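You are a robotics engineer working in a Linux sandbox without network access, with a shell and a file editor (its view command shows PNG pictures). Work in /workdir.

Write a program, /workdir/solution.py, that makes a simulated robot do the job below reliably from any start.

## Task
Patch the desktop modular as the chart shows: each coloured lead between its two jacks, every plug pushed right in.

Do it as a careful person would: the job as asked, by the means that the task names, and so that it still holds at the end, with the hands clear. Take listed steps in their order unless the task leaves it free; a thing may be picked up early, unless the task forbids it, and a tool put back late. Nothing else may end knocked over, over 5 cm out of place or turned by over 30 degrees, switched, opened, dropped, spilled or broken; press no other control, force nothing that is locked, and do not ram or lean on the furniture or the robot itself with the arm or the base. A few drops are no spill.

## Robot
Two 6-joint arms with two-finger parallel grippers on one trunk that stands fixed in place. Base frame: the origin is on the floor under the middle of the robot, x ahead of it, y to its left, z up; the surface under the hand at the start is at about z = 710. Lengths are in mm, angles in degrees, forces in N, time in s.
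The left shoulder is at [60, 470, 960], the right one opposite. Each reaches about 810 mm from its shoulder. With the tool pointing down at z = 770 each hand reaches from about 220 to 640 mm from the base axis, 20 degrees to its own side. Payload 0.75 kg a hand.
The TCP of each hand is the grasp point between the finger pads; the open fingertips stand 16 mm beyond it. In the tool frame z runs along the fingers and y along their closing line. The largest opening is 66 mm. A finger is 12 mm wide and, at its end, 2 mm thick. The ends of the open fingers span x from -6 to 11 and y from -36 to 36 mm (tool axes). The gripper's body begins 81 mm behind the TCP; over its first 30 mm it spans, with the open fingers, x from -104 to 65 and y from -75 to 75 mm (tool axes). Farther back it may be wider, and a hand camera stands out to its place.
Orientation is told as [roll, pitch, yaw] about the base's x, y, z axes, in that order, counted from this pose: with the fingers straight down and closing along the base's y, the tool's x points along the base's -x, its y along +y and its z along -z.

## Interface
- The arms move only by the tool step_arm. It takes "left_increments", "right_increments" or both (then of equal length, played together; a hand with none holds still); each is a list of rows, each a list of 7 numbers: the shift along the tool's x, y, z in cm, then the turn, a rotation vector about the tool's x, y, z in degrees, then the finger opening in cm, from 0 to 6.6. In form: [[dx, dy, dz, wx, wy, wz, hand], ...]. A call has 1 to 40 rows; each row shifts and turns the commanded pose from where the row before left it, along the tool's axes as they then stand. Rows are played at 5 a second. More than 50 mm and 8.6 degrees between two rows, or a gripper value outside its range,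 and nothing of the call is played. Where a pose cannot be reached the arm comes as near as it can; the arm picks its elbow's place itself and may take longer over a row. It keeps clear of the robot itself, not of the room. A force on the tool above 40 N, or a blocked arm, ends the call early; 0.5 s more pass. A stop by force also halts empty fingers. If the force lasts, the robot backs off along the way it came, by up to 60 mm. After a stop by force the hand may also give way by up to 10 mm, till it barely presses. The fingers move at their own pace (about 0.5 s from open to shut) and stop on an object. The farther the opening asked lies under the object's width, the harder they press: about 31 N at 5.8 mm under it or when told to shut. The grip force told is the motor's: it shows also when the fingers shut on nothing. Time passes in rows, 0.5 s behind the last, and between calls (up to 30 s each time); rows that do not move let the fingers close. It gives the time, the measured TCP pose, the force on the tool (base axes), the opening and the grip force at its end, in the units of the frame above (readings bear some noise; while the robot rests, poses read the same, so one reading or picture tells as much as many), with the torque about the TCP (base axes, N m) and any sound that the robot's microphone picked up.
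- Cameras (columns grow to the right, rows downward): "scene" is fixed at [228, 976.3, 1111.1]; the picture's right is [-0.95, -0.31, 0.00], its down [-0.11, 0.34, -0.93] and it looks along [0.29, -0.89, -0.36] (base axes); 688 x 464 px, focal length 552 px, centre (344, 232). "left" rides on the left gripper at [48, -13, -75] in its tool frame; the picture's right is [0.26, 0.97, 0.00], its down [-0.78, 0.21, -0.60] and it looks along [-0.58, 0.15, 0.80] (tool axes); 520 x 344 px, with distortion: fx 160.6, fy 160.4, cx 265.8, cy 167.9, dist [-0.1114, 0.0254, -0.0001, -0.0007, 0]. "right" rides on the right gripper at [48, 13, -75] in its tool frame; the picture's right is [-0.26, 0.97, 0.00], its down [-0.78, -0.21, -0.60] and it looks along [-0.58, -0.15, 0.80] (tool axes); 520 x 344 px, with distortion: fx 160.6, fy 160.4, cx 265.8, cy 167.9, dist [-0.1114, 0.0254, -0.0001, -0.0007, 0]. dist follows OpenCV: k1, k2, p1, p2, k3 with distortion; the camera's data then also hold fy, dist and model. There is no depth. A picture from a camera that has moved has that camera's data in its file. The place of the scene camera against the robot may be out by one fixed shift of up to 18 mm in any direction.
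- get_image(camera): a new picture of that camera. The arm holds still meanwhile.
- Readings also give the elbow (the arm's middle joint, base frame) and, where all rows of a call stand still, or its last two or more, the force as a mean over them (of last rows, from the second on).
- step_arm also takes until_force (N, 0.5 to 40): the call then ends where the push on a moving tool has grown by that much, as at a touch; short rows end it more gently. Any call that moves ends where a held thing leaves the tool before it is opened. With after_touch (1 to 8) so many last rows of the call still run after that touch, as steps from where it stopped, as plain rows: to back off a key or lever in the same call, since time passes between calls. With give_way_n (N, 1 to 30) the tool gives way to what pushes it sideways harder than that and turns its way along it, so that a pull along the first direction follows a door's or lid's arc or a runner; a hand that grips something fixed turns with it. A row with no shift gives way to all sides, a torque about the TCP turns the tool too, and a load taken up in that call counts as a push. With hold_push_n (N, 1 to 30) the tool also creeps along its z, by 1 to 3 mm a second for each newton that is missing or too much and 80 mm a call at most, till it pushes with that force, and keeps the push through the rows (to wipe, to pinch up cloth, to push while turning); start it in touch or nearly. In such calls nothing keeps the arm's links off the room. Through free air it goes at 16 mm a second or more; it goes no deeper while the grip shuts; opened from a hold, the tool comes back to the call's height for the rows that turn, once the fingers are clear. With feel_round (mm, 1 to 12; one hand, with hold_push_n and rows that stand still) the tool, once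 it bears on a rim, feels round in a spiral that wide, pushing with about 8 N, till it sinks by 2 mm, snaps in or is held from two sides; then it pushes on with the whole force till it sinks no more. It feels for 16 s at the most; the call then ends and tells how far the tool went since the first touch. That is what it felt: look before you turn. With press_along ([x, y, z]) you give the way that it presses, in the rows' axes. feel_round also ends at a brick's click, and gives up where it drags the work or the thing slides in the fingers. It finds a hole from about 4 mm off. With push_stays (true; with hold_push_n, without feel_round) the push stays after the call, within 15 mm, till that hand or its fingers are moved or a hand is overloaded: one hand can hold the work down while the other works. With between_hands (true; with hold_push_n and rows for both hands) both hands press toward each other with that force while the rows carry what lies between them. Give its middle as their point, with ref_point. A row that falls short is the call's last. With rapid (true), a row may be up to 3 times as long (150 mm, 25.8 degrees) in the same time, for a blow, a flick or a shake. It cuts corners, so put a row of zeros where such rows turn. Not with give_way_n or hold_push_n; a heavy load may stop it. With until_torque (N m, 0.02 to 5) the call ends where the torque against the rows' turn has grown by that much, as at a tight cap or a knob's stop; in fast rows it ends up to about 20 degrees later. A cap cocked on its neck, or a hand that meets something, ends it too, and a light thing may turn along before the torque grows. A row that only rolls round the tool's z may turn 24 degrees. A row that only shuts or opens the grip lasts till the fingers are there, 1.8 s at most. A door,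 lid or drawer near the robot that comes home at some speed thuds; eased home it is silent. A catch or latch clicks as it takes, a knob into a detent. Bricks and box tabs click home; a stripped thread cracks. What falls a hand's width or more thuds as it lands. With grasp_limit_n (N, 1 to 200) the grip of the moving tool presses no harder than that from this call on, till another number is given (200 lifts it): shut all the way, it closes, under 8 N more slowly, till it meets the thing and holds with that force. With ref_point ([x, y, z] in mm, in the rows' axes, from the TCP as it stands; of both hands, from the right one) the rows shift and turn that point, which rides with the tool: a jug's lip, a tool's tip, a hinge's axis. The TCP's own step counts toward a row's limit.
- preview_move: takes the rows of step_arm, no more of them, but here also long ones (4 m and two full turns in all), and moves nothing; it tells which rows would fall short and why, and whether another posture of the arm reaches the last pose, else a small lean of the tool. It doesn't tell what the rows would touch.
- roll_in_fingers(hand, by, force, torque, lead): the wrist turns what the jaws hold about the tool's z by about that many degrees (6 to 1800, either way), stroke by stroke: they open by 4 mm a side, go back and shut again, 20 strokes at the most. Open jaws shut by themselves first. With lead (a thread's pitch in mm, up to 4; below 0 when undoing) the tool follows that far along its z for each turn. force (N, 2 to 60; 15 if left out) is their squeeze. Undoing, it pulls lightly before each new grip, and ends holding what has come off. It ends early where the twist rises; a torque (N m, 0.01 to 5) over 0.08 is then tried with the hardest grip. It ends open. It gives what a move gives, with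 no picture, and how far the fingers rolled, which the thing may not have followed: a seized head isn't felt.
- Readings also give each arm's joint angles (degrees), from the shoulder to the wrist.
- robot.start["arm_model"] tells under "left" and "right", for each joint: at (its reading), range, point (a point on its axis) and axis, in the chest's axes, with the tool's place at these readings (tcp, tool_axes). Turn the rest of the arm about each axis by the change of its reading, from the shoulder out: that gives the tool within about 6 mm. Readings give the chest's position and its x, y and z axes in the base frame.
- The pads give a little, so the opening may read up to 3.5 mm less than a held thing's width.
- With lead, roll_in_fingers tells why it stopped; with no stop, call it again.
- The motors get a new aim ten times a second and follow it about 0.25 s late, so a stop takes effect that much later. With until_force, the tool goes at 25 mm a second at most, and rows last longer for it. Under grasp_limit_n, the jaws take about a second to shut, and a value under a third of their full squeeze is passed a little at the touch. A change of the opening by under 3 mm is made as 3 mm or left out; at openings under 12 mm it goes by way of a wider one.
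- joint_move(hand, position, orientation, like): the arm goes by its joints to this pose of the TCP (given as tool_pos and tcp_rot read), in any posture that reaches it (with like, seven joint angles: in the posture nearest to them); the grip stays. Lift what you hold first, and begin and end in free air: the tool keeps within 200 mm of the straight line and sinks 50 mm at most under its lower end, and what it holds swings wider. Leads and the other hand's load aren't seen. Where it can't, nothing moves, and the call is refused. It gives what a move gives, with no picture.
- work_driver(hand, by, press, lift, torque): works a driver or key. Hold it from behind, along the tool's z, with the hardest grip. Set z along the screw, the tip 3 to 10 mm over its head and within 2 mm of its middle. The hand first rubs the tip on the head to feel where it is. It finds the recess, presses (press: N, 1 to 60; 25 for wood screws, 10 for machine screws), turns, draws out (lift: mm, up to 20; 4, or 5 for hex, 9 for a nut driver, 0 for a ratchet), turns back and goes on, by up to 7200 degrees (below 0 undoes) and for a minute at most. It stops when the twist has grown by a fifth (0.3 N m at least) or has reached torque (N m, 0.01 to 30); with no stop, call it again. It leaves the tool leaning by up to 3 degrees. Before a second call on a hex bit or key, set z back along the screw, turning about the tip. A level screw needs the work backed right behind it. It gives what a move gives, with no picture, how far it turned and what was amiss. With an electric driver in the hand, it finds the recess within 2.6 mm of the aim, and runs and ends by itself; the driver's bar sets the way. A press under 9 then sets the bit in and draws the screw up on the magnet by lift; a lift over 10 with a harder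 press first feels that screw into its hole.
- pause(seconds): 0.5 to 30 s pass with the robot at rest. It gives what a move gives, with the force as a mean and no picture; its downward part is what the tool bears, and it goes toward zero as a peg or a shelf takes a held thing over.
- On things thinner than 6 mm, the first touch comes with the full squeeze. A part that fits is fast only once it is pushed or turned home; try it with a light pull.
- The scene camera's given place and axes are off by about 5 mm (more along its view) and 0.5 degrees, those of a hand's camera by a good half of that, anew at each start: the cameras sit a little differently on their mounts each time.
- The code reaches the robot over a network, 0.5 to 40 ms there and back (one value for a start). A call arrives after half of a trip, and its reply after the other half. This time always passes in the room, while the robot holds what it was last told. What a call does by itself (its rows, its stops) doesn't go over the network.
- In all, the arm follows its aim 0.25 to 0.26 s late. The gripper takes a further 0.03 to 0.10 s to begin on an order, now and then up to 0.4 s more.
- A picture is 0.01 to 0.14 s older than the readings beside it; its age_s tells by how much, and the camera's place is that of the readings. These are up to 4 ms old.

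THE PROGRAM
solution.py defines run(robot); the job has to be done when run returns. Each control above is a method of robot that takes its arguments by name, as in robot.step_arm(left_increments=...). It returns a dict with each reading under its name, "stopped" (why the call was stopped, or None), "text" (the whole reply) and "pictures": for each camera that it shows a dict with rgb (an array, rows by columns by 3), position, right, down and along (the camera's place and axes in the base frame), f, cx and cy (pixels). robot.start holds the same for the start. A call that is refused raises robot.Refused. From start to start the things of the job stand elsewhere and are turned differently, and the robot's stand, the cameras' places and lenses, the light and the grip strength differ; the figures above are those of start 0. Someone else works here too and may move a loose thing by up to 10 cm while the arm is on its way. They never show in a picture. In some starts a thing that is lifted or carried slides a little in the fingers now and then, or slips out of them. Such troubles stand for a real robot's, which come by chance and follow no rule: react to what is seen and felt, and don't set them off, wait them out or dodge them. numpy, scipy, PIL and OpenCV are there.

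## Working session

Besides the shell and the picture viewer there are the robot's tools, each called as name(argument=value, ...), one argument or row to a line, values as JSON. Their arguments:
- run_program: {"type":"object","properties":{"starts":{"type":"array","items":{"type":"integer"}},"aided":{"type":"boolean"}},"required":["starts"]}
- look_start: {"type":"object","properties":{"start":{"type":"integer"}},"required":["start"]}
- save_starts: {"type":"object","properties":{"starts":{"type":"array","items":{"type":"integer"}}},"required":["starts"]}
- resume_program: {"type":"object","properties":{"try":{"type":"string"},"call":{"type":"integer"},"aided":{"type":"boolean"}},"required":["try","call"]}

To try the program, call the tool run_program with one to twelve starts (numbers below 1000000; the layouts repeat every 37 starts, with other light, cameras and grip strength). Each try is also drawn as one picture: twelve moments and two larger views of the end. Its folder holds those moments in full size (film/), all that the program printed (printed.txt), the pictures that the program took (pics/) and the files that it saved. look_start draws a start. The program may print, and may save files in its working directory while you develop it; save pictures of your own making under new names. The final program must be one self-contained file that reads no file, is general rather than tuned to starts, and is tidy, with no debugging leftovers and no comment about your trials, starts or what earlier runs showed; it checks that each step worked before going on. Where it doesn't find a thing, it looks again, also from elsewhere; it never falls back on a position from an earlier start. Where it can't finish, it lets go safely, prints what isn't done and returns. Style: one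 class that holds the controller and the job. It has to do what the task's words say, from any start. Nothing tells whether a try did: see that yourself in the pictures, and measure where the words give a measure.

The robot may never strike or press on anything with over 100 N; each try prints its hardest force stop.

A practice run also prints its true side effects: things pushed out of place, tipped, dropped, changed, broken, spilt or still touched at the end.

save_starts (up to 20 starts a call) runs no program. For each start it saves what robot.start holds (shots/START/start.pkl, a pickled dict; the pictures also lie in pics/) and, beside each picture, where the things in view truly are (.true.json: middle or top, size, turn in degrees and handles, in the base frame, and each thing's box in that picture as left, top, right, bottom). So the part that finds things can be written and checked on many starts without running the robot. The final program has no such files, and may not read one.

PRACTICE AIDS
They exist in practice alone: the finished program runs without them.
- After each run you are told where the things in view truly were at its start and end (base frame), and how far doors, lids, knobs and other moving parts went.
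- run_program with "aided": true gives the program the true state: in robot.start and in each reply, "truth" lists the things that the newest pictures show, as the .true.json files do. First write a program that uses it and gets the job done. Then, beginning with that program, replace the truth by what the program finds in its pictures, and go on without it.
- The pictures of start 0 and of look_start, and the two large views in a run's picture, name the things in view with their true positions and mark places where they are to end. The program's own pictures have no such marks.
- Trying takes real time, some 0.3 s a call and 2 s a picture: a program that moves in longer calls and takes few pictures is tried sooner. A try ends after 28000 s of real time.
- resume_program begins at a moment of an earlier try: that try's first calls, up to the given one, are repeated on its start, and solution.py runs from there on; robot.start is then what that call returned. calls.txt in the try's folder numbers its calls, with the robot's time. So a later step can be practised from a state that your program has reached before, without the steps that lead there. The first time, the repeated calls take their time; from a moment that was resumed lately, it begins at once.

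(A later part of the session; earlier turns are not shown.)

```bash
cd /workdir && cat src/40_plugs.py src/50_plan.py
```

```text
    # ---- Plugs in pictures

    def support_z(self, points):
        """Height of the desk or the panel under points."""
        on_case = box_distance(self.to_panel(points)[..., :2], CASE_LOW[:2], CASE_HIGH[:2]) < 0
        return np.where(on_case, self.panel[2], self.desk_z())

    def add_cues(self, view, colour):
        """Give a picture its maps of what is in sight, of a lead's colour, of greyness and of light."""
        tints = self.tints(view)
        wooden = (length(tints - WOOD) < 0.2) & (view.free > 0)
        wood = np.median(tints[wooden], axis=0) if wooden.sum() > 2000 else WOOD
        grey = np.clip(1.2 - 1.2 * length(tints) / length(wood), 0, 1)
        light = np.log(view.rgb.max(-1) + 15)
        view.colour = colour
        view.cues = np.dstack([view.free, colour_map(tints, colour, wood), grey, light]).astype(np.float32)

    def spot_plugs(self, view, colour):
        """Plugs of a colour that seem to lie on the desk or the panel, the clearest first."""
        self.add_cues(view, colour)
        paint = cv2.GaussianBlur(view.cues[..., 1] * view.free, (0, 0), 2)
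        peaks = np.argwhere((paint > 0.28) & (paint >= ndimage.maximum_filter(paint, 3) - 0.02)
                            & (ndimage.uniform_filter(paint, 41) < 0.6))
        if not len(peaks):
            return []
        sights = rays(view, peaks[np.argsort(-paint[tuple(peaks.T)]), ::-1])
        sights = sights[sights[:, 2] < -0.35]
        hits = [view.position + sights * ((z + BARREL_RADIUS - view.position[2]) / sights[:, 2:])
                for z in (self.panel[2], self.desk_z())]
        middles = np.where(self.support_z(hits[0])[:, None] > self.desk_z(), *hits)
        seeds = middles[np.sort(np.unique(np.round(middles / 4), axis=0, return_index=True)[1])]
        seeds = seeds[(length(seeds - view.position) < 520) & (self.chart_distance(seeds) > 0)
                      & (box_distance(seeds[:, :2], DESK_LOW, DESK_HIGH) < 0)][:600]
        if not len(seeds):
            return []
        yaws = np.arange(0, 360, 12.0)
        axes = np.tile(direction(yaws, 0), (len(seeds), 1))
        scores = loose_plug_score([view], np.repeat(seeds, len(yaws), 0) - BARREL_MIDDLE * axes, axes).reshape(len(seeds), -1)
        plugs, tried = [], []
        for index in np.argsort(-scores.max(1)):
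            if scores[index].max() < 0.5 or len(tried) >= 8:
                break
            if all(length(seeds[index] - earlier) > 12 for earlier in tried):
                tried.append(seeds[index])
                plug = self.fit_lying([view], [*seeds[index], yaws[scores[index].argmax()], 0], (3, 3, 0, 6, 0))
                plugs += [plug] if plug.score > 0.85 and np.all(plug.parts[:3] > (0.25, 0.35, 0.12)) else []
        plugs.sort(key=lambda plug: -plug.score)
        return [plug for k, plug in enumerate(plugs) if all(length(plug.middle - p.middle) > 11 for p in plugs[:k])]

    def fit_lying(self, views, start, spread):
        """Fit a loose plug by the middle of its barrel, its yaw and its pitch; lying flat is favoured."""
        def score(values):
            axes = direction(values[:, 3], values[:, 4])
            lift = values[:, 2] - self.support_z(values[:, :3]) - BARREL_RADIUS
            doubt = 0.012 * np.minimum(np.abs(lift), 6) + 0.006 * np.minimum(np.abs(values[:, 4]), 10)
            return loose_plug_score(views, values[:, :3] - BARREL_MIDDLE * axes, axes) - doubt

        values, best = climb(score, start, spread)
        axis = direction(values[3], values[4])
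        centre = values[:3] - BARREL_MIDDLE * axis
        parts = np.mean([loose_plug_evidence(view, centre[None], axis[None]) for view in views], axis=0)[:, 0]
        return SimpleNamespace(middle=values[:3], centre=centre, axis=axis, values=values, score=best, parts=parts,
                               colour=views[0].colour)

    def fit_hold(self, view, hold):
        """Measure how a plug lies in the fingers: its tilt, slide, depth, side shift and skew."""
        red, green, blue = np.moveaxis(view.rgb * np.exp(-np.insert(self.white[view.hand], 1, 0)), -1, 0)
        warmth = (red - blue) / max(np.median(red - blue), 15)
        view.contrasts = np.dstack([view.cues[..., 1], -warmth]).astype(np.float32)

        def poses(values):
            axes = direction(values[:, 4], values[:, 0])
            inward = direction(0.0, values[:, 0] + 90)
            pads = hold.pad + values[:, 2:3] * inward + values[:, 3:4] * [0, 1, 0]
            return pads + (values[:, 1:2] - GRIP_AT) * axes, axes

        def evidence(values):
            centres, axes = poses(values)
            return np.array(near_plug_evidence(view, centres @ view.tool[1].T + view.tool[0], axes @ view.tool[1].T))

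        def score(values):
            paint, metal, edges = evidence(values)
            moved = np.log1p(((values[:, :2] - hold.values[:2]) / (2, 3)) ** 2).sum(1)
            return 0.5 * paint + 0.5 * metal + edges - 0.008 * moved - 0.006 * np.sum((values[:, 2:] / (1.5, 2, 1.5)) ** 2, axis=1)

        grid = np.array(list(itertools.product(hold.values[0] + np.arange(-42, 43, 3), np.arange(-18, 13, 1.5), (0,),
                                               (-1.5, 0, 1.5), (0,))))
        starts = [hold.values, grid[score(grid).argmax()]]
        values = max((climb(score, start, (2.5, 1.5, 1, 1, 1), 9) for start in starts), key=lambda found: found[1])[0]
        (centre,), (axis,) = poses(values[None])
        paint, metal, edges = evidence(values[None])[:, 0]
        return SimpleNamespace(pad=hold.pad, axis=axis, centre=centre, values=values, paint=paint, metal=metal, edges=edges)

    def standing_centre(self, jack):
        return self.jack_place(jack) + (PLUG_TIP - self.depth_in(jack)) * UP

    def loose_plugs(self, view, colour):
        """The loose plugs of a colour in a picture, without any that line up with one in a jack."""
        stands = [self.standing_centre(jack) - BARREL_MIDDLE * UP for jack in self.jacks_with(colour)]
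        return [plug for plug in self.spot_plugs(view, colour)
                if all(length(np.cross(unit(plug.middle - view.position), stand - view.position)) > 14 for stand in stands)]

    def jacks_with(self, colour):
        return [jack for jack in self.standing if self.standing[jack] == colour]

    def look_down(self, spot, height, aside=0.0, spin=0.0):
        """A picture of a spot on the desk, taken by the hand on its side."""
        hand = "left" if spot[1] > 0 else "right"
        target = np.array([spot[0], spot[1], self.desk_z()])
        return self.look(hand, target + [-30, aside * SIDE[hand], height], target, spin * SIDE[hand], margin=35)

    def note_leads(self, view):
        """Remember where a picture shows the leads that have not been seen yet."""
        for colour in self.wiring:
            if colour not in self.last_seen:
                plugs = self.loose_plugs(view, colour)[:2]
                self.last_seen.update({colour: [plug.centre for plug in plugs]} if plugs else {})

    def survey(self):
        """Look over the desk on both sides of the modular until every lead has been seen."""
        for x, y in ((520, 330), (640, 430), (430, 430)):
            for side in (-1, 1):
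                view = len(self.last_seen) < len(self.wiring) and self.look_down((x, self.panel[1] + y * side), 280)
                if view:
                    self.note_leads(view)

    def search(self, colour):
        """Yield the loose plugs of a colour that each of ever more pictures shows, likely places first."""
        hints = self.last_seen.get(colour, [])
        anchors = hints + [self.jack_place(jack) for jack in self.jacks_with(colour)]
        spots = [(x, self.panel[1] + y * side, spin) for side in (1, -1) for x, y, spin in
                 ((620, 290, 0), (600, 480, 0), (480, 300, 0), (460, 480, 0), (560, 100, 0), (400, 100, 0),
                  (340, 320, -90), (720, 380, 0), (310, 100, -90))]
        spots.sort(key=lambda spot: min((length(anchor[:2] - spot[:2]) for anchor in anchors), default=0))
        for x, y, spin in [(*hint[:2], 0) for hint in hints[:1]] + spots:
            view = self.look_down((x, y), 260, spin=spin)
            plugs = view and self.loose_plugs(view, colour)
            if plugs:
                yield view, plugs

    def find_plugs(self, colour):
        """The loose plugs of a lead, each seen from two sides."""
        wanted = 2 - len(self.jacks_with(colour))
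        for first, guesses in self.search(colour):
            for aside in (90, -90):
                second = self.look_down(guesses[0].centre, 200, aside)
                if second is None:
                    continue
                self.add_cues(second, colour)
                plugs = [self.fit_pair(first, second, guess) for guess in guesses[:wanted + 1]]
                plugs = sorted((plug for plug in plugs if plug), key=lambda plug: -plug.score)[:wanted]
                if plugs:
                    self.last_seen[colour] = [plug.centre for plug in plugs]
                    return plugs
        return []

    def fit_pair(self, first, second, guess):
        """Fit a loose plug to two pictures, flat on its support or higher up along the first line of sight."""
        up_sight = (first.position - guess.middle) / (first.position - guess.middle)[2]
        lowest = self.desk_z() + BARREL_RADIUS - guess.middle[2]
        starts = np.array([[*(guess.middle + rise * up_sight), guess.values[3], pitch]
                           for rise in np.arange(lowest, 50, 3) for pitch in (-36, -24, -12, 0, 12, 24, 36)])
        axes = direction(starts[:, 3], starts[:, 4])
        best = starts[loose_plug_score([first, second], starts[:, :3] - BARREL_MIDDLE * axes, axes).argmax()]
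        flat = self.fit_lying([second], guess.values, (4, 4, 0, 3, 0))
        if flat.score > 1.0 and length(flat.middle - guess.middle) < 5 and abs(wrap(flat.values[3] - guess.values[3])) < 5:
            return flat
        plug = self.fit_lying([first, second], best, (3, 3, 3, 5, 7))
        return plug if plug.score > 0.8 and plug.parts[0] > 0.25 and plug.parts[3] > 0.8 else None

    def ring_offset(self, view, jack):
        """How far a picture shows a jack from where it is expected (None if it can't tell), and if its ring is bare."""
        if not self.match_rings(view, 8):
            return None, False
        sights = rays(view, view.pixels)
        places = self.from_panel(JACK_PLACES[view.jacks])
        offsets = view.position + sights * (self.panel[2] - view.position[2]) / sights[:, 2:] - places
        weights = sights[:, 2] ** 4 / (25 + length(places - self.jack_place(jack))) ** 2
        return weights @ offsets / weights.sum(), JACKS.index(jack) in view.jacks

    def measure_standing(self, views, jack, colour):
        """How much higher than home a jack's plug stands, and how clearly it is seen."""
        rises = np.arange(-5, 22, 0.5)
        centres = self.jack_place(jack) + (PLUG_TIP - HOME + rises[:, None]) * UP
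        scores, paints = 0, []
        for view in views:
            self.add_cues(view, colour)
            offset = self.ring_offset(view, jack)[0]
            sight, paint, _, _ = sample_plug(view, centres + (0 if offset is None else offset), np.tile(-UP, (len(rises), 1)))
            paints.append(paint["barrel"] * sight["barrel"])
            scores = scores + sight["barrel"] * (paint["barrel"] - 0.33 * paint["collar"] - 0.33 * paint["relief"])
        return rises[np.argmax(scores)], np.max(paints, axis=0)[np.argmax(scores)]

    # ---- Choosing how to move a plug

    def rate_way(self, hand, axes, positions, opening, but=None, tips_touch=False):
        """Rate a straight approach through some TCP positions: (merit, postures at its start), or None."""
        postures = [inverse(hand, position, axes, 10) for position in positions]
        if not all(postures):
            return None
        starts = []
        for way in ([min(found, key=lambda q: np.abs(q - start).sum()) for found in postures] for start in postures[0]):
            bend = np.abs(np.array(way)[:, 4]).min()
            if bend > 9 and np.abs(np.diff(way, axis=0)).max() < 45:
                starts.append(way[0])
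        if not starts:
            return None
        local = np.concatenate([finger_points(opening), BODY_POINTS])
        spare = 9.0 * tips_touch * (local[:, 2:] > 0) * UP
        points = np.concatenate([local @ axes.T + position + spare for position in positions[-2:]])
        room = self.room_distance(points, but).min()
        if room < 2:
            return None
        cables = self.plug_distance(points, but, 30, 35)
        stretch = length(positions[-1] - HAND_LENGTH * axes[:, 2] - SHOULDER * [1, -SIDE[hand], 1])
        merit = (min(room, 12) / 12 + 0.6 * min(bend, 28) / 28 - 0.5 * np.clip((stretch - 530) / 60, 0, 1)
                 + 0.5 * np.tanh(np.minimum(cables, 0).mean() / 1.5))
        return merit, starts

    def jack_approach(self, hand, jack, hold, opening=14.0):
        """The best way for a hand with a hold to come down on a jack, or None."""
        best, place = None, self.jack_place(jack)
        depth = HOME if self.wiring_colour(jack) else RESTING
        for azimuth in range(60, 301, 10):
            axes = hold_axes(-UP, direction(azimuth, 0.0), hold.values[0])
            axes = swing(axes @ hold.axis, -UP) @ axes
            tcp = place - axes @ (hold.centre + PLUG_TIP * hold.axis)
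            rating = self.rate_way(hand, axes, [tcp + rise * UP for rise in (60, 5, -depth - 4)], opening, jack)
            if rating:
                merit = rating[0] - 0.1 * abs(azimuth - 180) / 90 - 0.4 * self.setbacks[hand, jack, azimuth // 30]
                if best is None or merit > best.merit:
                    best = SimpleNamespace(merit=merit, axes=axes, postures=rating[1], mark=(hand, jack, azimuth // 30))
        return best

    def wiring_colour(self, jack):
        return next((colour for colour, jacks in self.wiring.items() if jack in jacks), None)

    @staticmethod
    def desk_way(plug, tilt, roll):
        """Hold, tool axes and TCP positions for taking a loose plug."""
        hold = make_hold(tilt, False)
        outward = turn(roll * plug.axis) @ unit(UP - plug.axis * plug.axis[2])
        axes = hold_axes(plug.axis, outward, tilt)
        tcp = plug.centre - axes @ hold.centre
        return hold, axes, [tcp + 55 * UP - 25 * plug.axis, tcp + 22 * UP, tcp]

    def desk_grasps(self, plug, tilts=(45, 40, 33, 25, 15)):
        """For each hand and tilt, the best way to take a loose plug."""
        for hand, tilt in itertools.product(HANDS, tilts):
            options = []
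            for roll in (0, 10, -10, 20, -20):
                hold, axes, positions = self.desk_way(plug, tilt, roll)
                rating = self.rate_way(hand, axes, positions, PLUG_OPENING, tips_touch=True)
                if rating:
                    mark = hand, plug.colour, tilt, roll
                    options.append(SimpleNamespace(hand=hand, plug=plug, jack=None, hold=hold, roll=roll, mark=mark, postures=rating[1],
                                                   merit=rating[0] - (roll / 20) ** 2 - (45 - tilt) / 70 - 0.4 * self.setbacks[mark]))
            if options:
                yield max(options, key=lambda option: option.merit)

    def jack_grasps(self, jack):
        """For each hand and tilt, the best way to take a plug that stands in a jack."""
        for hand, tilt in itertools.product(HANDS, (54, 46, 36)):
            hold = make_hold(tilt, True)
            approach = self.jack_approach(hand, jack, hold, PLUG_OPENING)
            if approach:
                yield SimpleNamespace(hand=hand, plug=None, jack=jack, hold=hold, **vars(approach))

    def dragged(self, place, jack):
        """Where a loose plug ends up when the other end of its lead is taken to a jack."""
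        offset = (place - self.jack_place(jack)) * [1, 1, 0]
        return place - unit(offset) * max(length(offset) - LEAD_DRAG, 0)

    def drag_risk(self, plug, jack):
        """From 0 to 1, how likely a loose plug is dragged to an awkward place when its lead goes to a jack."""
        if length((plug.centre - self.jack_place(jack))[:2]) < LEAD_DRAG - 30:
            return 0.0
        place = self.dragged(plug.centre, jack)
        beside_case = box_distance(self.to_panel(place)[:2], CASE_LOW[:2], CASE_HIGH[:2])
        return float(np.clip((130 - min(beside_case, self.chart_distance(place))) / 80, 0, 1))

    def resting_places(self, hand, colour):
        """Yield places beside the modular where the held plug can be laid and easily taken again, the best first."""
        hold, now = self.held[hand], self.pose(hand)[0]
        others = [place for other, places in self.last_seen.items() if other != colour for place in places]
        options = []
        for x, y, yaw in itertools.product(range(-20, 181, 40), (-340, -300, -265, 265, 300, 340), range(-60, 61, 20)):
            centre, axis = self.from_panel(np.array([x, y, BARREL_RADIUS - CASE_HEIGHT])), direction(yaw, 0.0)
            tether = max((length(centre + PLUG_BACK * axis - self.jack_place(jack)) for jack in self.jacks_with(colour)), default=0)
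            crowd = sum(max(1 - length(centre - place) / 90, 0) for place in others)
            if tether < LEAD_DRAG - 30 and centre[0] > 400 and self.chart_distance(centre + PLUG_TIP * axis) > 35:
                options.append((3 * crowd + length(centre - now) / 300 + abs(yaw) / 100 - abs(y) / 150
                                + self.setbacks["laid", x, y], len(options), centre, axis, ("laid", x, y)))
        for _, _, centre, axis, mark in sorted(options):
            axes = hold_axes(axis, UP, hold.values[0])
            axes = swing(axes @ hold.axis, axis) @ axes
            tcp = centre - axes @ hold.centre
            rating = self.rate_way(hand, axes, [tcp + rise * UP for rise in (60, 22, 0)], PLUG_OPENING, tips_touch=True)
            if rating and any(self.desk_grasps(SimpleNamespace(centre=centre, axis=axis, colour=colour), (40,))):
                self.setbacks[mark] += 1
                yield SimpleNamespace(centre=centre, axes=axes, postures=rating[1])

    def destinations(self, colour, source, partner):
        """Jacks that a plug may go to next, with the number of moves that its lead still needs from there.

        The plug is loose or stands in the source jack; its partner is a loose plug, a jack or unknown.
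        """
        @functools.lru_cache
        def hands_at(jack):
            return {hand for hand in HANDS if any(self.jack_approach(hand, jack, make_hold(tilt, True), PLUG_OPENING) for tilt in (46, 36))}

        def moves(jack, target):
            return 0 if jack == target else 1 if hands_at(jack) & hands_at(target) else 2

        costs = {}
        for jack in JACKS:
            if jack in self.standing:
                continue
            for target, other in itertools.permutations(self.wiring[colour]):
                if target in self.seated:
                    continue
                cost = moves(jack, target) + 0.6 * self.setbacks[jack] + 10 * (not hands_at(jack) and jack != target)
                if isinstance(partner, tuple):
                    span = length(self.jack_place(jack) - self.jack_place(partner))
                    cost += moves(partner, other) + 20 * (span > LEAD_SPAN and jack != target) + (span / LEAD_SPAN) ** 2 / 4
                elif partner:
                    distance = length(partner.centre - self.jack_place(jack))
                    cost += 1.7 * self.drag_risk(partner, jack) + distance / 1000
                costs[jack] = min(cost, costs.get(jack, cost))
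        return sorted(((cost, jack) for jack, cost in costs.items() if cost < 10 and jack != source))

    def plan_move(self, colour):
        """The best next move for a lead: a grasp, and the jack to take the plug to (None to lay it better first)."""
        jacks, plugs = self.jacks_with(colour), []
        if len(jacks) < 2:
            plugs = self.find_plugs(colour)
            sources = [(self.desk_grasps(plug), None, (jacks + [other for other in plugs if other is not plug] + [plug])[0])
                       for plug in plugs]
        else:
            sources = [(self.jack_grasps(jack), jack, other) for jack, other in itertools.permutations(jacks)
                       if jack not in self.seated]
        best, least = None, np.inf
        for grasps, source, partner in sources:
            grasps = sorted(grasps, key=lambda grasp: -grasp.merit)
            if source in self.wiring[colour] and grasps:
                return grasps[0], source
            for cost, jack in self.destinations(colour, source, partner) if grasps else ():
                for grasp in grasps:
                    part = cost - 0.4 * grasp.merit
                    approach = part - 0.4 * 1.6 < least and self.jack_approach(grasp.hand, jack, grasp.hold)
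                    if approach and part - 0.4 * approach.merit < least:
                        best, least = (grasp, jack), part - 0.4 * approach.merit
        if best:
            return best
        grasps = [grasp for plug in plugs for grasp in self.desk_grasps(plug, (33, 18, 3, -15, -30))]
        return (max(grasps, key=lambda grasp: grasp.merit), None) if grasps else None
```

```bash
cd /workdir && cat src/60_job.py dev_wrap.py dev_all.py dev_cfg.py lg.sh t_push.py mk.sh
```

```text
    # ---- Handling plugs

    def travel_to_any(self, hand, postures):
        self.park(OTHER[hand])
        now = self.joints(hand)
        return any(self.travel(hand, posture) for posture in sorted(postures, key=lambda q: np.abs(q - now).sum()))

    def has_barrel(self, hand):
        return 10.5 < self.opening(hand) < 15

    def close_on(self, hand, centre, axis):
        """Shut the fingers on a plug and note how it lies in them; if it isn't a barrel that they hold, open them again."""
        self.set_grip(hand, 0.0, rest=4)
        if self.has_barrel(hand):
            tcp, axes = self.pose(hand)
            self.held[hand] = hold_at((centre - tcp) @ axes, axis @ axes)
        else:
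            self.set_grip(hand, PLUG_OPENING, rest=3)
        return bool(self.held[hand])

    def view_in_colour(self, hand, colour):
        view = self.picture(hand)
        self.add_cues(view, colour)
        return view

    def check_hold(self, hand, colour):
        """Measure how the plug lies in the fingers, and tell whether it is there at all."""
        self.held[hand] = self.fit_hold(self.view_in_colour(hand, colour), self.held[hand])
        return self.has_barrel(hand) and self.held[hand].paint > 0.2

    def take_loose(self, grasp, colour):
        """Pick a plug off the desk or the panel."""
        hand, plug, tilt = grasp.hand, grasp.plug, grasp.hold.values[0]
        self.grip[hand] = PLUG_OPENING
        if not self.travel_to_any(hand, grasp.postures):
            return False
        plug = self.fit_lying([self.view_in_colour(hand, colour)], plug.values, (5, 5, 0, 4, 0))
        if plug.score < 0.8 or length(plug.centre - grasp.plug.centre) > 14:
            return False
        hold, axes, positions = self.desk_way(plug, tilt, grasp.roll)
        aim = positions[-1] + axes @ hold.pad
        if self.guide(hand, hold.pad, aim + 18 * UP, self.wrist_for(hand, hold.pad, aim, axes), 2.0):
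            if (self.guide(hand, hold.pad, aim + 8 * UP, tolerance=2.0)
                    and self.lower(hand, hold.pad, aim, (-1, 2, 4), 2.2) > -6):
                self.close_on(hand, plug.centre, plug.axis)
        self.shift(hand, 60 * UP, stride=12, rest=2)
        return bool(self.held[hand]) and self.check_hold(hand, colour)

    def grip_standing(self, grasp, colour):
        """Close the fingers on a plug that stands in a jack."""
        hand, jack, hold, axes = grasp.hand, grasp.jack, grasp.hold, grasp.axes
        outward = unit(-axes[:, 2] * [1, 1, 0])
        aim = self.standing_centre(jack) - GRIP_AT * UP
        self.grip[hand] = PLUG_OPENING
        if not (self.travel_to_any(hand, grasp.postures)
                and self.guide(hand, hold.pad, aim + 22 * UP + 22 * outward, self.wrist_for(hand, hold.pad, aim, axes), 3)):
            return False
        view = self.picture(hand)
        rise, paint = self.measure_standing([view], jack, colour)
        offset = self.ring_offset(view, jack)[0]
        centre = self.jack_place(jack) + (PLUG_TIP - HOME + rise) * UP + (0 if offset is None else offset)
        aim = centre - GRIP_AT * UP
        if paint < 0.2:
            self.last_seen[colour] = [self.jack_place(jack)]
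            del self.standing[jack]
        elif (self.guide(hand, hold.pad, aim + 3 * UP + 18 * outward, tolerance=2.5) and self.guide(hand, hold.pad, aim)
              and self.close_on(hand, centre, -UP)):
            return True
        self.withdraw(hand)
        return False

    def withdraw(self, hand):
        """Let go of a plug in a jack and back away from it."""
        self.relax(hand)
        self.set_grip(hand, PLUG_OPENING)
        self.held[hand] = None
        self.shift(hand, -35 * self.pose(hand)[1][:, 2] + 5 * UP, 45 * UP, stride=12)

    def take_standing(self, grasp, colour):
        """Draw a plug out of the jack in which it rests."""
        if not self.grip_standing(grasp, colour):
            return False
        del self.standing[grasp.jack]
        self.relax(grasp.hand)
        self.shift(grasp.hand, 24 * UP, stride=5)
        self.shift(grasp.hand, 45 * UP)
        return self.has_barrel(grasp.hand)

    def tip_of(self, hand):
        return self.held[hand].centre + PLUG_TIP * self.held[hand].axis

    def enter_jack(self, hand, jack, colour):
        """Bring the held plug's tip into a jack. Gives the tool axes and the free force reading, or None."""
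        approach = self.jack_approach(hand, jack, self.held[hand])
        if not (approach and self.travel_to_any(hand, approach.postures) and self.has_barrel(hand)):
            return None
        tip, place = self.tip_of(hand), self.jack_place(jack)
        if self.guide(hand, tip, place + 22 * UP, self.wrist_for(hand, tip, place - 6 * UP, approach.axes), 2.5):
            free = self.force(hand)
            offset = self.ring_offset(self.view_in_colour(hand, colour), jack)[0]
            if self.find_hole(hand, place + (0 if offset is None else offset)):
                return approach.axes, free
        self.setbacks[approach.mark] += 1
        self.shift(hand, 55 * UP)
        return None

    def find_hole(self, hand, aim):
        """Touch the panel near an aim, each time where the hole is then most likely, until the held plug goes in."""
        tip = self.tip_of(hand)
        offsets = level_grid((-10, -6), (10.1, 6.1), 0, 0.5).reshape(-1, 3)
        odds = sum(share * np.exp(-0.5 * length(offsets[:, :2] / spread) ** 2) / np.prod(spread)
                   for share, spread in ((0.75, (1.7, 1.1)), (0.25, (5.0, 2.5))))
        spots = aim + offsets @ about_z(heading(self.pose(hand)[1][:, 2])).T

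        def catch(distance):
            return 0.9 * np.exp(-(distance / 1.8) ** 4)

        catches = catch(length(spots[:, None] - spots))
        levels = [aim[2]]
        for _ in range(14):
            spot = np.array([*spots[np.argmax(catches @ odds), :2], np.median(levels)])
            if not (self.has_barrel(hand) and self.guide(hand, tip, spot + 4.5 * UP, tolerance=1.2)):
                break
            if self.lower(hand, tip, spot, (5, 9), 3) > 5 and self.lower(hand, tip, spot, (14, 18, 21, 24), 5) > 11:
                return True
            touch = self.point_of(hand, tip)
            levels.append(np.clip(touch[2], aim[2] - 4, aim[2] + 10))
            odds = odds * (1 - catch(length((spots - touch)[:, :2])))
            self.creep(hand, tip, np.array([*touch[:2], max(spot[2], touch[2]) + 8]), stride=5)
        return False

    def push_home(self, hand, jack, axes, free):
        """Push the held plug down its jack until it snaps home, yielding to forces from the side."""
        self.sounds = []
        tip, start = self.tip_of(hand), self.point_of(hand, self.tip_of(hand))
        for _ in range(26):
            load = self.force(hand) - free
            gone = self.point_of(hand, tip) - [*start[:2], self.panel[2]]
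            if load[2] > 32 or gone[2] < -HOME - 9 or length(gone[:2]) > 14:
                break
            (position, commanded), now = self.command[hand], self.pose(hand)[1]
            twist = turn(0.3 * turn_vector(axes @ now.T))
            position = position + [*(0.15 * load[:2]), -2.5] + now @ tip - twist @ now @ tip
            if not self.play(hand, [(position, twist @ commanded)], rest=1):
                break
            if any("snap" in sound for sound in self.sounds):
                self.play(hand, [(position - 3 * UP, twist @ commanded)], rest=1)
                break
        return any("snap" in sound for sound in self.sounds)

    def lay_down(self, hand, colour):
        """Lay the held plug on the desk where it is easy to take again, and open the fingers."""
        hold = self.held[hand]
        for place in itertools.islice(self.resting_places(hand, colour), 4) if self.opening(hand) > 3 else ():
            if self.travel_to_any(hand, place.postures):
                wrist = self.wrist_for(hand, hold.centre, place.centre, place.axes)
                self.guide(hand, hold.centre, place.centre + 22 * UP, wrist, 3)
                self.lower(hand, hold.centre, place.centre, range(-16, 5, 4), 2.5)
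                break
        self.last_seen[colour] = [self.point_of(hand, hold.centre)]
        self.set_grip(hand, PLUG_OPENING, rest=3)
        self.held[hand] = None
        self.shift(hand, 60 * UP)

    def move_plug(self, grasp, jack, colour):
        """Take a plug to a jack: home if it belongs there, else only so far that it stands. Without a jack, lay it better."""
        hand, entered = grasp.hand, None
        if jack and grasp.jack == jack:
            entered = self.grip_standing(grasp, colour) and (grasp.axes, self.force(hand))
        elif (self.take_standing if grasp.jack else self.take_loose)(grasp, colour) and jack:
            entered = self.enter_jack(hand, jack, colour)
            self.setbacks[jack] += not entered
        if entered:
            self.standing[jack] = colour
            if jack in self.wiring[colour] and self.push_home(hand, jack, *entered):
                self.seated.add(jack)
            self.withdraw(hand)
            self.last_seen[colour] = [self.dragged(place, jack) for place in self.last_seen[colour]
                                      if not grasp.plug or length(place - grasp.plug.centre) > 1]
        else:
            self.setbacks[grasp.mark] += 1
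            if self.held[hand]:
                self.lay_down(hand, colour)

    # ---- The job

    def is_patched(self, colour):
        return self.seated.issuperset(self.wiring[colour])

    def patch_lead(self, colour):
        for _ in range(9):
            move = None if self.is_patched(colour) else self.plan_move(colour)
            if move is None:
                break
            self.move_plug(*move, colour)

    def lead_order(self):
        """The leads that are not patched yet, those next to the modular first."""
        def remoteness(colour):
            return min((abs(self.to_panel(place)[1]) for place in self.last_seen.get(colour, [])), default=np.inf)

        return sorted((colour for colour in self.wiring if not self.is_patched(colour)), key=remoteness)

    def patch(self):
        for hand in HANDS:
            self.renew_command(hand)
        for hand in HANDS:
            self.calibrate(hand)
        self.wiring = self.read_chart()
        self.survey()
        for _ in range(2):
            for colour in self.lead_order():
                self.patch_lead(colour)
        for hand in HANDS:
            self.park(hand)


def run(robot):
    Patcher(robot).patch()


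# ---------------- dev wrapper
import pickle, time, traceback, copy, resource
T0 = time.time(); LIMIT = 2700; MOVES = 45
np.set_printoptions(suppress=True, linewidth=250, precision=1)
LOG = []
class Spy:
    def __init__(s, robot): s.r = robot; s.n = 0; s.start = robot.start; s.Refused = robot.Refused; s.truth = None; s.calls = []
    def __getattr__(s, name):
        def f(**kw):
            try: out = getattr(s.r, name)(**kw)
            except s.Refused as e: LOG.append(f'{s.n}    REFUSED {name} {np.array(kw.get("position", 0))} {np.array(kw.get("like", 0))} {str(e)[:160]}'); raise
            s.n += 1
            if name == 'get_image': s.truth = out.get('truth')
            else:
                s.calls.append((s.n, name, {k: v for k, v in out.items() if k not in ('pictures', 'truth', 'text')}))
                if out['stopped'] or 'out of reach' in out['text']: LOG.append(f'{s.n}    STOP {name} {str(out["stopped"] or out["text"][max(0, out["text"].index("out of reach") - 80):].split("time_s")[0])[:330]!r}')
                if out.get('heard'): LOG.append(f'{s.n}    heard {out["heard"]}')
            return out
        return f
def brief(x):
    if isinstance(x, (float, np.floating)): return f'{x:.2f}'
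    if isinstance(x, np.ndarray): return str(x) if x.ndim < 2 else 'R'
    if isinstance(x, SimpleNamespace):
        if hasattr(x, 'focal'): return f'view{x.n}'
        if hasattr(x, 'hold'): return f'grasp({x.hand} tilt {x.hold.values[0]:.0f} {x.jack or (x.roll, brief(x.plug))} m {x.merit:.1f})'
        if hasattr(x, 'edges'): return f'hold({x.values} p {x.paint:.2f} m {x.metal:.2f} e {x.edges:.2f})'
        if hasattr(x, 'parts'): return f'plug({x.centre.round()} yaw {x.values[3]:.0f} pitch {x.values[4]:.0f} s {x.score:.2f})'
        return 'ns'
    if isinstance(x, (list, tuple)) and not all(isinstance(y, int) for y in x): return '(' + ', '.join(map(brief, x)) + ')'
    return str(x)
class Dev(Patcher):
    def __init__(s, robot):
        s.views = []; s.tag = ''; s.states = {}
        super().__init__(Spy(robot))
    def picture(s, hand):
        v = super().picture(hand); v.n = s.robot.n; v.truth = s.robot.truth; v.tag = s.tag; v.open = s.opening(hand); v.hold = s.held[hand]; v.standing = dict(s.standing); v.seated = set(s.seated); s.views.append(v)
        for old in s.views[-9:-8]:
            keep = any(old is r for r in s.ring_views)
            for k in ('cues', 'contrasts') + (() if keep else ('rgb', 'free')): vars(old).pop(k, None)
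        return v
    def play(s, hand, poses, rest=0):
        r = super().play(hand, poses, rest)
        if s.robot.calls: s.robot.calls[-1] += ((hand, posed(hand, s.read_joints[hand], *s.command[hand]) - s.read_joints[hand], s.lags[hand].copy(), s.tag),)
        return r
    def plan_move(s, colour):
        s.states[s.robot.n] = copy.deepcopy({k: v for k, v in vars(s).items() if k not in ('robot', 'views', 'states', 'ring_views', 'reading', 'read_joints', 'aim')})
        LOG.append(f'{s.robot.n} ==== {colour}  t {time.time() - T0:.0f} cpu {time.process_time():.0f} rss {resource.getrusage(0).ru_maxrss // 1000}'); s.dump(False)
        if time.time() - T0 > LIMIT or len(s.states) > MOVES: raise TimeoutError('dev cap')
        return super().plan_move(colour)
    def dump(s, full=True):
        open('log.txt', 'w').write('\n'.join(LOG) + '\n')
        if not full: return
        V = [{k: x for k, x in vars(v).items() if k in ('hand','joints','read_tool','focal','centre','distortion','mount','position','axes','tool','n','truth','tag','open','jacks','pixels','colour','hold','standing','seated')} for v in s.views]
        pickle.dump(dict(views=V, panel=s.panel, errors=s.errors, chart=s.chart, white=s.white, calls=s.robot.calls, states=s.states), open('log.pkl', 'wb'))
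def trace(name, only_false=False, show=lambda s, a: ''):
    inner = getattr(Dev, name, None)
    if inner is None: return
    def f(s, *a, **k):
        old = s.tag
        if not only_false: s.tag = name
        r = inner(s, *a, **k); s.tag = old
        if not (only_false and r): LOG.append(f'{s.robot.n}  {name} {show(s, a)} -> {brief(r)}')
        return r
    setattr(Dev, name, f)
def tr(s, a):
    c = s.views[-1].colour if s.views and hasattr(s.views[-1], 'colour') else '?'
    return str([(t['centre'], t.get('tilt')) for t in s.robot.truth if t['name'] == c + ' patch plug']).replace('.0', '') if s.robot.truth else ''
for n in ('take_loose', 'take_standing', 'grip_standing', 'read_chart', 'sweep', 'relocate', 'lead_order', 'inspect'): trace(n)
trace('lay_down', show=lambda s, a: brief(s.last_seen[a[1]]))
trace('survey', show=lambda s, a: {k: [p[:2].round().tolist() for p in v] for k, v in s.last_seen.items()})
for n in ('find_plugs', 'measure_standing'): trace(n, show=tr)
trace('plan_move'); trace('enter_jack', show=lambda s, a: f'{a[1]} q {s.joints(a[0]).round()}')
trace('calibrate', show=lambda s, a: f'{s.panel} {s.errors[a[0]]} {len(s.ring_views)}')
trace('close_on', show=lambda s, a: f'{s.opening(a[0])} ' + (f'tilt {s.held[a[0]].values[0]:.1f} pad {s.held[a[0]].pad}' if s.held[a[0]] else ''))
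trace('check_hold', show=lambda s, a: f'{brief(s.held[a[0]])} open {s.opening(a[0])} {tr(s, a)}')
def local(s, h, d): return d @ about_z(heading(s.pose(h)[1][:, 2]))
trace('lower', show=lambda s, a: f'at {local(s, a[0], s.point_of(a[0], a[1]) - getattr(s, "aim", a[2]) if s.held[a[0]] else s.point_of(a[0], a[1]) - a[2])} F {s.force(a[0])}')
_fh = Dev.find_hole
def fh(s, hand, aim):
    s.aim = aim; v = s.views[-1]; LOG.append(f'{s.robot.n}  hover {tr(s, 0)}')
    r = _fh(s, hand, aim); del s.aim; return r
Dev.find_hole = fh
trace('ring_offset', show=lambda s, a: f'{len(a[0].jacks)}')
trace('push_home', show=lambda s, a: f'tip {s.point_of(a[0], s.tip_of(a[0])) - s.jack_place(a[1])} load {s.force(a[0]) - a[3]}')
trace('travel', True, lambda s, a: f'{a[0]} {s.joints(a[0]).round()} to {a[1].round()}')
trace('swing_to', show=lambda s, a: f'{a[0]} to {a[1].round()}')
trace('guide', True, lambda s, a: f'miss {a[2] - s.point_of(a[0], a[1])} F {s.force(a[0])} q {s.joints(a[0]).round()}')
def finale(b):
    if b.robot.truth is None: return
    T = {}
    try:
        for h in HANDS:
            for eye, y in (((-120, 90, 280), 40), ((-170, 130, 190), 90), ((-170, 20, 190), 30), ((-10, 100, 230), 90), ((-60, 280, 190), 100)):
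                b.tag = 'end'; v = b.look(h, b.from_panel(np.array(eye) * [1, SIDE[h], 1]), b.from_panel(np.array([0, y*SIDE[h], 0])))
                for t in (v.truth if v else []):
                    if t['name'].endswith('plug'): T[t['name'], round(t['centre'][0]/15), round(t['centre'][1]/15)] = t
            b.park(h)
        ok = set()
        for t in T.values():
            j = min(JACKS, key=lambda j: length(b.jack_place(j) - t['centre'])); c = t['name'].split()[0]
            if j in b.wiring.get(c, []) and t['centre'][2] <= 755 and t['tilt'] < 6: ok.add(j)
            else: LOG.append(f'BAD {c} {j} {t["centre"]} {t["tilt"]}')
        print('TRUE OK', len(ok), 'of 12'); LOG.append(f'TRUE OK {len(ok)} believed {len(b.seated)}')
    except Exception: LOG.append(traceback.format_exc())
def run(robot):
    global T0
    b = Dev(robot); T0 = time.time()
    try: b.patch()
    except TimeoutError: print('dev cap')
    except Exception: LOG.append(traceback.format_exc()); print(traceback.format_exc()[-300:])
    print('seated', len(b.seated), 'moves', len(b.states), 'setbacks', sum(b.setbacks.values()), 'real', round(time.time() - T0)); b.dump()
    if FINALE: finale(b); b.dump()
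LIMIT = 840; FINALE = False
#!/bin/bash
# lg.sh run from to [exclude]
grep -vE "${4:-calibrate|read_chart|survey|lead_order|find_plugs|take_loose  -> True|close_on|swing_to}" runs/$1/log.txt | sed -E 's/ +/ /g; s/plug\(//g; s/\. / /g; s/\.\]/]/g; s/\[ /[/g; s/stopped in row//; s/the force on the tool passed its limit at/FORCE/; s/\(the readings.*//; s/ring_offset/ring/; s/check_hold hold/C/; s/ -> True//; s/lower at/L/; s/ pitch 0//' | awk -v a=${2:-0} -v b=${3:-99999} '$1>=a && $1<=b' | cut -c1-${W:-150}
import sys
from t_tau import *
np.set_printoptions(precision=1)
run,hand,a,b=sys.argv[1],sys.argv[2],int(sys.argv[3]),int(sys.argv[4])
for n,t,raw,q,tau,pos,c in table(run,hand):
    if a<=n<=b:
        o=c[2]; J=jac(hand,q); F=np.array(o[hand+'_ft_force']); r=unit((pos-SHOULDER*[1,-SIDE[hand],1])*[1,1,0])
        print(n,pos,'q',q,'lag',c[3][1] if len(c)>3 else '','F rad/tan/z',np.array([F@r,F@np.cross(UP,r),F[2]]),'T',np.array(o[hand+'_ft_torque']),'JtF',J[:3].T@F)
#!/bin/bash
cd /workdir; cat src/*.py > job.py
if [ -n "$1" ]; then cat job.py dev_wrap.py "$@" > solution.py; else cp job.py solution.py; fi
python3 -c "import solution"
```

```bash
cd /workdir && W=135 ./lg.sh 024_start5 | head -120
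```

```text
45 STOP step_arm " 0.0, 121.3, 96.2, -0.9, -80.4]\nright_elbow: [105.1, -439.9, 1260.8]\nright hand out of reach, approached as far as 
58 ==== yellow t 90 cpu 16 rss 336
63 plan_move -> (grasp(left tilt 45 (0, '[650 228 717] yaw -1 s 1.51)') m 1.2), (0, 1))
70 L [2.5 -1.1 -1.6] F [-10.1 5 7.6] -> 1.58
73 C([45.5 0.7 -1.6 0.7 0.1] p 0.89 m 0.76 e 0.78) open 12.4 [([649, 230, 774], 90), ([648, 190, 717], 90)]
76 ring 5 -> ([0.1 -0.1 0 ], True)
76 hover [([475, 104, 805], 2), ([664, 168, 716], 90)]
81 L [0.3 1.2 -7.9] F [-4.1 6.1 4.1] -> 7.86
83 L [1.9 0.7 -11 ] F [-11 12 14.1] -> 10.99
88 L [1.6 0.8 -8.3] F [-7.8 10 7.9] -> 6.28
89 L [2.4 0.6 -9.9] F [-9.9 13.1 11.9] -> 7.88
94 L [1.7 0.8 -9.6] F [-9 10.8 10.2] -> 5.58
95 L [3 0.5 -10 ] F [-13.1 14.4 15.5] -> 5.99
100 L [2.3 0.8 -9 ] F [-7.1 7.6 9.6] -> 4.96
105 L [1.1 1 -10.1] F [-4.2 8.6 8 ] -> 6.14
106 L [1.6 0.7 -11.2] F [-8.2 8.5 12.4] -> 7.17
110 L [0.3 1.4 -10.8] F [-6.4 9.4 6.7] -> 6.76
112 L [0.5 1.1 -16.4] F [-11.2 12.3 13.1] -> 12.40
112 enter_jack (0, 1) q [53 42 92 113 -38 -74] -> (R, [0.1 -1.7 2.9])
123 heard snap
124 push_home tip [0.8 1.2 -29.6] load [-4.2 6.5 18.3]
127 ==== yellow t 236 cpu 19 rss 336
131 plan_move -> (grasp(left tilt 33 (-10, '[665 166 717] yaw 347 s 1.23)') m 0.2), (1, 0))
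138 L [1.7 -0.4 1.2] F [-9.2 5.7 7.5] -> -1.16
141 C([-0.3 13.8 0.4 -0.9 1.5] p 0.89 m 0.89 e 0.43) open 11.8 [([477, 104, 754], 1), ([676, 167, 773], 90)]
141 enter_jack (1, 0) q [29 54 63 -10 29 -147] -> None
148 L [0.9 0.3 3.6] F [-11.5 3.5 10.3] -> -3.62
150 lay_down ([533.6 288.6 720.6]) -> None
150 ==== yellow t 304 cpu 22 rss 336
154 plan_move -> (grasp(left tilt 45 (0, '[560 285 717] yaw 34 s 1.62)') m 1.4), (1, 0))
159 L [2.9 -3.7 8.2] F [-3.7 4 11.6] -> -8.24
160 take_loose -> False
160 ==== yellow t 334 cpu 23 rss 336
164 plan_move -> (grasp(left tilt 33 (0, '[584 289 717] yaw 51 s 1.49)') m 0.9), (1, 0))
173 L [0.6 -0.9 1.9] F [-11.9 6.5 10.8] -> -1.88
176 C([32.6 4.1 -0.5 0.5 -0.7] p 0.90 m 0.80 e 0.79) open 12.4 [([477, 104, 754], 1), ([583, 295, 774], 89)]
179 ring 2 -> ([-0.3 -0.1 0 ], True)
179 hover [([476, 104, 754], 0), ([519, 45, 803], 1)]
182 L [1 -0.4 -8.9] F [-6.9 12 5.2] -> 8.91
184 L [4.5 -0.5 -10 ] F [-13.3 16.9 14 ] -> 9.98
189 L [3.3 -0.3 -8.6] F [-7.1 10.6 6.9] -> 6.59
190 L [4.3 -0.6 -9.2] F [-11.8 14.7 12.7] -> 7.16
194 L [1.2 0.5 -11.5] F [-5.8 8.2 8 ] -> 7.47
196 L [2.2 0.3 -16.2] F [-16.1 17.8 14.9] -> 12.25
196 enter_jack (1, 0) q [57 55 72 -78 47 111] -> (R, [1.2 -1.4 3.2])
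206 heard snap
207 push_home tip [1.7 0.5 -29.1] load [-5.5 8.6 13.2]
210 ==== purple t 453 cpu 26 rss 336
215 plan_move -> (grasp(right tilt 45 (0, '[608 -329 717] yaw 350 s 1.82)') m 1.3), (5, 1))
222 L [0.4 -2.6 -2.8] F [-4 -1.6 4.6] -> 2.79
225 C([45.8 0.6 0.6 0.2 -0.1] p 0.95 m 0.76 e 0.86) open 12.4 [([615, -285, 716], 90), ([607, -331, 777], 90)]
228 ring 4 -> ([-0.6 -0.3 0 ], True)
228 hover [([619, -276, 717], 90), ([485, -207, 805], 1)]
232 L [1.3 -0.1 -8 ] F [-4.1 -4.5 4.2] -> 8.00
235 L [2.3 0.1 -14 ] F [-16.8 -11 20.1] -> 14.02
235 enter_jack (5, 1) q [43 32 111 -87 29 120] -> (R, [-0.3 1.3 3 ])
249 heard snap
250 push_home tip [-0.2 0.1 -30.7] load [-5.3 -6.1 23.6]
253 ==== purple t 560 cpu 30 rss 336
257 plan_move -> (grasp(right tilt 15 (20, '[619 -282 717] yaw 349 s 1.88)') m -0.5), (4, 2))
262 L [0.1 -0.3 3.6] F [-15.1 -3.4 9.6] -> -3.56
265 C([19.2 0.6 1.2 -0.9 3.2] p 0.72 m 0.53 e 0.82) open 11.8 [([620, -278, 775], 90), ([486, -206, 754], 0)]
268 ring 4 -> ([-0.2 0.3 0 ], True)
268 hover [([442, -146, 803], 4), ([486, -206, 754], 0)]
272 L [0.3 3.2 1.1] F [-6.7 -10.3 9.6] -> -1.12
275 L [-0.4 3.1 1 ] F [-2.2 -6.7 8.4] -> -0.48
279 L [2 2 -0.6] F [-2.8 -6.5 4.8] -> 1.67
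285 L [2 0.9 -7.2] F [-2.3 -7.2 5.5] -> 7.70
286 L [2.1 1.4 -8.1] F [-7.7 -11.2 11 ] -> 8.62
290 L [0.4 1.3 -8.1] F [-4.2 -8.8 6.7] -> 8.14
291 L [0.8 1.3 -9 ] F [-6.4 -11.3 10.5] -> 8.99
298 L [-0.7 1.6 -8.1] F [-4.9 -10.2 7.3] -> 7.82
299 L [-0.6 2.1 -8.5] F [-7.6 -12.4 12.7] -> 8.15
304 L [-0.8 1.6 -8 ] F [-5.8 -9.3 7 ] -> 7.38
305 L [-0.4 1.9 -8.5] F [-8.6 -11.5 12.7] -> 7.89
309 L [-0.4 1.2 -4.3] F [-2 -6.1 4.2] -> 1.98
316 L [-0.6 1.1 -8.2] F [-5.9 -10.7 9.7] -> 4.21
321 L [-0.4 1.2 -8.5] F [-6.2 -8.3 8.5] -> 4.51
325 L [-0.4 1.4 -8.6] F [-5.5 -8.9 9 ] -> 4.60
329 L [-0.3 1.8 -8.6] F [-7.7 -11.7 11.2] -> 4.64
334 L [0.1 1.2 -9.2] F [-7.3 -9.6 9.5] -> 5.19
335 L [0.7 1.8 -9.6] F [-11.1 -12.1 16.3] -> 5.58
339 L [0.1 1.1 -9.3] F [-4.1 -9.7 9.6] -> 5.28
340 L [0.3 1.5 -10 ] F [-8.7 -11.3 15.2] -> 6.00
342 enter_jack (4, 2) q [64 45 87 107 -80 -51] -> None
349 L [0.8 -1.7 4.2] F [-5.7 -4 8.3] -> -4.22
351 lay_down ([515.3 -393.2 721.2]) -> None
351 ==== purple t 825 cpu 34 rss 336
355 plan_move -> (grasp(right tilt 45 (0, '[505 -378 717] yaw 338 s 1.92)') m 1.4), (4, 2))
362 L [-0.9 0.5 0.3] F [-7.7 -3.3 10.2] -> -0.27
365 C([45.7 -5.1 -0.6 -0.3 -0.6] p 0.95 m 0.83 e 0.91) open 12.4 [([502, -375, 785], 92), ([486, -206, 754], 0)]
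368 ring 9 -> ([0.1 0.2 0 ], True)
368 hover [([436, -146, 807], 2), ([486, -206, 754], 0)]
370 L [0.4 0.5 -1 ] F [-7.5 -7.3 10.9] -> 1.03
375 L [-0.6 -0 -1 ] F [-7.8 -8.3 12.8] -> 0.51
379 L [5.2 -0.6 -10 ] F [-5.4 -6.5 4.8] -> 8.95
381 L [6.8 -0.4 -12.2] F [-15.4 -15.1 17.6] -> 11.21
381 enter_jack (4, 2) q [53 35 107 -79 35 120] -> (R, [-0.1 1.2 3.6])
397 heard snap
398 push_home tip [3.9 -0.4 -33.5] load [-3.2 -5.3 23.8]
401 ==== green t 925 cpu 37 rss 336
```

```bash
cd /workdir && W=135 ./lg.sh 024_start17 | head -100
```

```text
64 ==== yellow t 106 cpu 19 rss 371
69 plan_move -> (grasp(left tilt 45 (0, '[576 244 717] yaw -4 s 1.55)') m 1.2), (0, 1))
76 L [0.7 -1.8 -2.3] F [-8.2 5.6 9.7] -> 2.33
79 C([45.3 -0.5 -1 0.4 1.3] p 0.84 m 0.73 e 0.83) open 12.5 [([565, 221, 778], 90), ([561, 183, 716], 90)]
82 ring 5 -> ([-0 -0.5 0 ], True)
82 hover [([448, 112, 804], 2), ([567, 173, 717], 90)]
84 L [2.2 -0.4 -0.2] F [-7.4 10.6 10.9] -> 0.22
88 L [2.2 1.2 -8 ] F [-5.2 8.2 7 ] -> 7.87
90 L [3.4 1.2 -10.9] F [-15.4 17.3 18 ] -> 10.77
94 L [2.3 -1.9 1.3] F [-6.1 8.7 9.4] -> -1.51
97 L [1.5 -2 0.6] F [-6.3 8.6 9.3] -> -0.69
100 L [0.7 -2.6 0.7] F [-8.1 10.1 8.9] -> -0.68
104 L [1.1 -2.2 0.7] F [-7.7 8.5 9.6] -> -0.39
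107 L [1.5 -1.5 0.4] F [-5.8 8.4 8.7] -> 0.20
110 L [0.1 -0.8 0.5] F [-7.4 7.1 9 ] -> 0.01
113 L [0.4 -1 0.5] F [-6.9 9.8 8.6] -> -0.01
116 L [-0.2 -0.7 0.6] F [-6.6 9.2 10.4] -> -0.10
119 L [-0.3 -1.7 0.6] F [-6.8 8.8 9.4] -> -0.10
122 L [-0.1 -1.4 0.4] F [-6.7 10.3 9.2] -> 0.15
128 L [0 2.9 0 ] F [-6.7 9.3 12.3] -> 0.42
132 L [-1.3 -0 0.2] F [-6.7 10.3 9.5] -> 0.31
134 enter_jack (0, 1) q [53 27 102 -64 38 102] -> None
142 L [2.3 -0.5 0.9] F [-11.1 8.2 18.2] -> -0.88
144 lay_down ([441.5 269.3 718 ]) -> None
144 ==== yellow t 323 cpu 23 rss 371
148 plan_move -> (grasp(left tilt 40 (0, '[439 272 717] yaw 25 s 1.42)') m 1.3), (1, 0))
158 L [1.1 -1.3 -2.5] F [-7.8 8.6 11.6] -> 2.48
161 C([41.6 1.1 0.6 0.7 0 ] p 0.89 m 0.91 e 0.80) open 12.5 [([431, 256, 779], 88), ([435, 205, 717], 90)]
165 ring 1 -> ([-0.5 0 0 ], False)
165 hover [([488, 50, 803], 1)]
170 L [2.2 0.1 -9.4] F [-8.6 11.7 4.4] -> 9.35
172 L [4.8 -0.2 -12.4] F [-15.5 18.9 13.9] -> 12.44
172 enter_jack (1, 0) q [54 49 78 -67 42 102] -> (R, [-0.2 -0.6 -6.5])
184 push_home tip [5.9 -0.3 -12.2] load [-6.2 3.4 33.7] -> False
187 ==== yellow t 431 cpu 26 rss 371
191 plan_move -> (grasp(left tilt 15 (0, '[509 222 717] yaw 15 s 1.48)') m 0.9), (0, 1))
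200 L [1.2 0.2 -1.4] F [-11 7.1 8.8] -> 1.37
203 C([12.4 0.3 1.4 0.7 -1 ] p 0.89 m 0.94 e 0.86) open 12.5 [([491, 49, 771], 1), ([497, 206, 776], 90)]
206 ring 5 -> ([-0.4 1.2 0 ], False)
206 hover [([492, 50, 771], 1), ([447, 112, 804], 4)]
209 L [0.3 0.7 -8.7] F [-5.7 3.2 6.4] -> 8.69
213 L [3.6 1.3 -17.3] F [-15.7 9.2 17.1] -> 17.28
213 enter_jack (0, 1) q [19 54 95 100 71 -149] -> (R, [-7.9 3.3 5 ])
223 heard snap
224 push_home tip [2.2 -1.7 -31.3] load [-1.9 1.9 18.1]
227 ==== yellow t 508 cpu 29 rss 371
227 plan_move -> (grasp(left tilt 36 (1, 0) m 1.6), (1, 0))
230 ring 3 -> ([-0.2 -0.1 0 ], True)
230 measure_standing [([492, 50, 771], 1), ([449, 112, 754], 1)] -> (17.00, 0.93)
230 ring 3 -> ([-0.2 -0.1 0 ], True)
235 grip_standing
261 push_home tip [-1.8 0.1 -22.4] load [1.5 -3.1 21.7] -> False
264 ==== yellow t 605 cpu 30 rss 371
264 plan_move -> (grasp(left tilt 36 (1, 0) m 1.6), (1, 0))
267 ring 3 -> ([-0.3 -0 0 ], True)
267 measure_standing [([492, 50, 762], 0), ([450, 112, 754], 0)] -> (7.00, 0.97)
267 ring 3 -> ([-0.3 -0 0 ], True)
272 grip_standing
287 STOP step_arm ' 2 (left hand): FORCE 44 N 
288 push_home tip [1.7 -0.5 -23.2] load [6.5 -10.8 -5.2] -> False
291 ==== yellow t 683 cpu 31 rss 371
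291 plan_move -> (grasp(left tilt 36 (1, 0) m 1.6), (1, 0))
294 ring 2 -> ([-0.5 -0.5 0 ], True)
294 measure_standing [([492, 50, 762], 0), ([450, 112, 754], 0)] -> (7.00, 0.96)
294 ring 2 -> ([-0.5 -0.5 0 ], True)
302 grip_standing
319 heard snap
320 push_home tip [1.4 -0.4 -30.7] load [-6.9 7.7 19.6]
323 ==== purple t 769 cpu 31 rss 371
328 plan_move -> (grasp(right tilt 45 (0, '[559 -296 717] yaw -4 s 1.78)') m 1.3), (5, 1))
335 L [1.6 1.5 -3.8] F [-9.1 -4 9.4] -> 3.80
338 C([45.9 0.7 0.4 0.6 -1.2] p 0.96 m 0.83 e 0.94) open 12.5 [([574, -272, 716], 90), ([570, -313, 776], 90)]
341 ring 1 -> ([-1.8 1.8 0 ], True)
341 hover [([604, -254, 717], 90), ([493, -200, 808], 2)]
347 L [1.4 -1.3 -9.4] F [-4.1 -5.3 4.2] -> 9.42
351 L [2.7 -1.2 -18.5] F [-17.1 -12.2 19.8] -> 18.49
351 enter_jack (5, 1) q [46 34 109 -84 30 120] -> (R, [1.5 1.7 3.4])
359 heard snap
360 push_home tip [0.7 1 -32 ] load [-5.8 -4.9 15.1]
363 ==== purple t 871 cpu 35 rss 371
```

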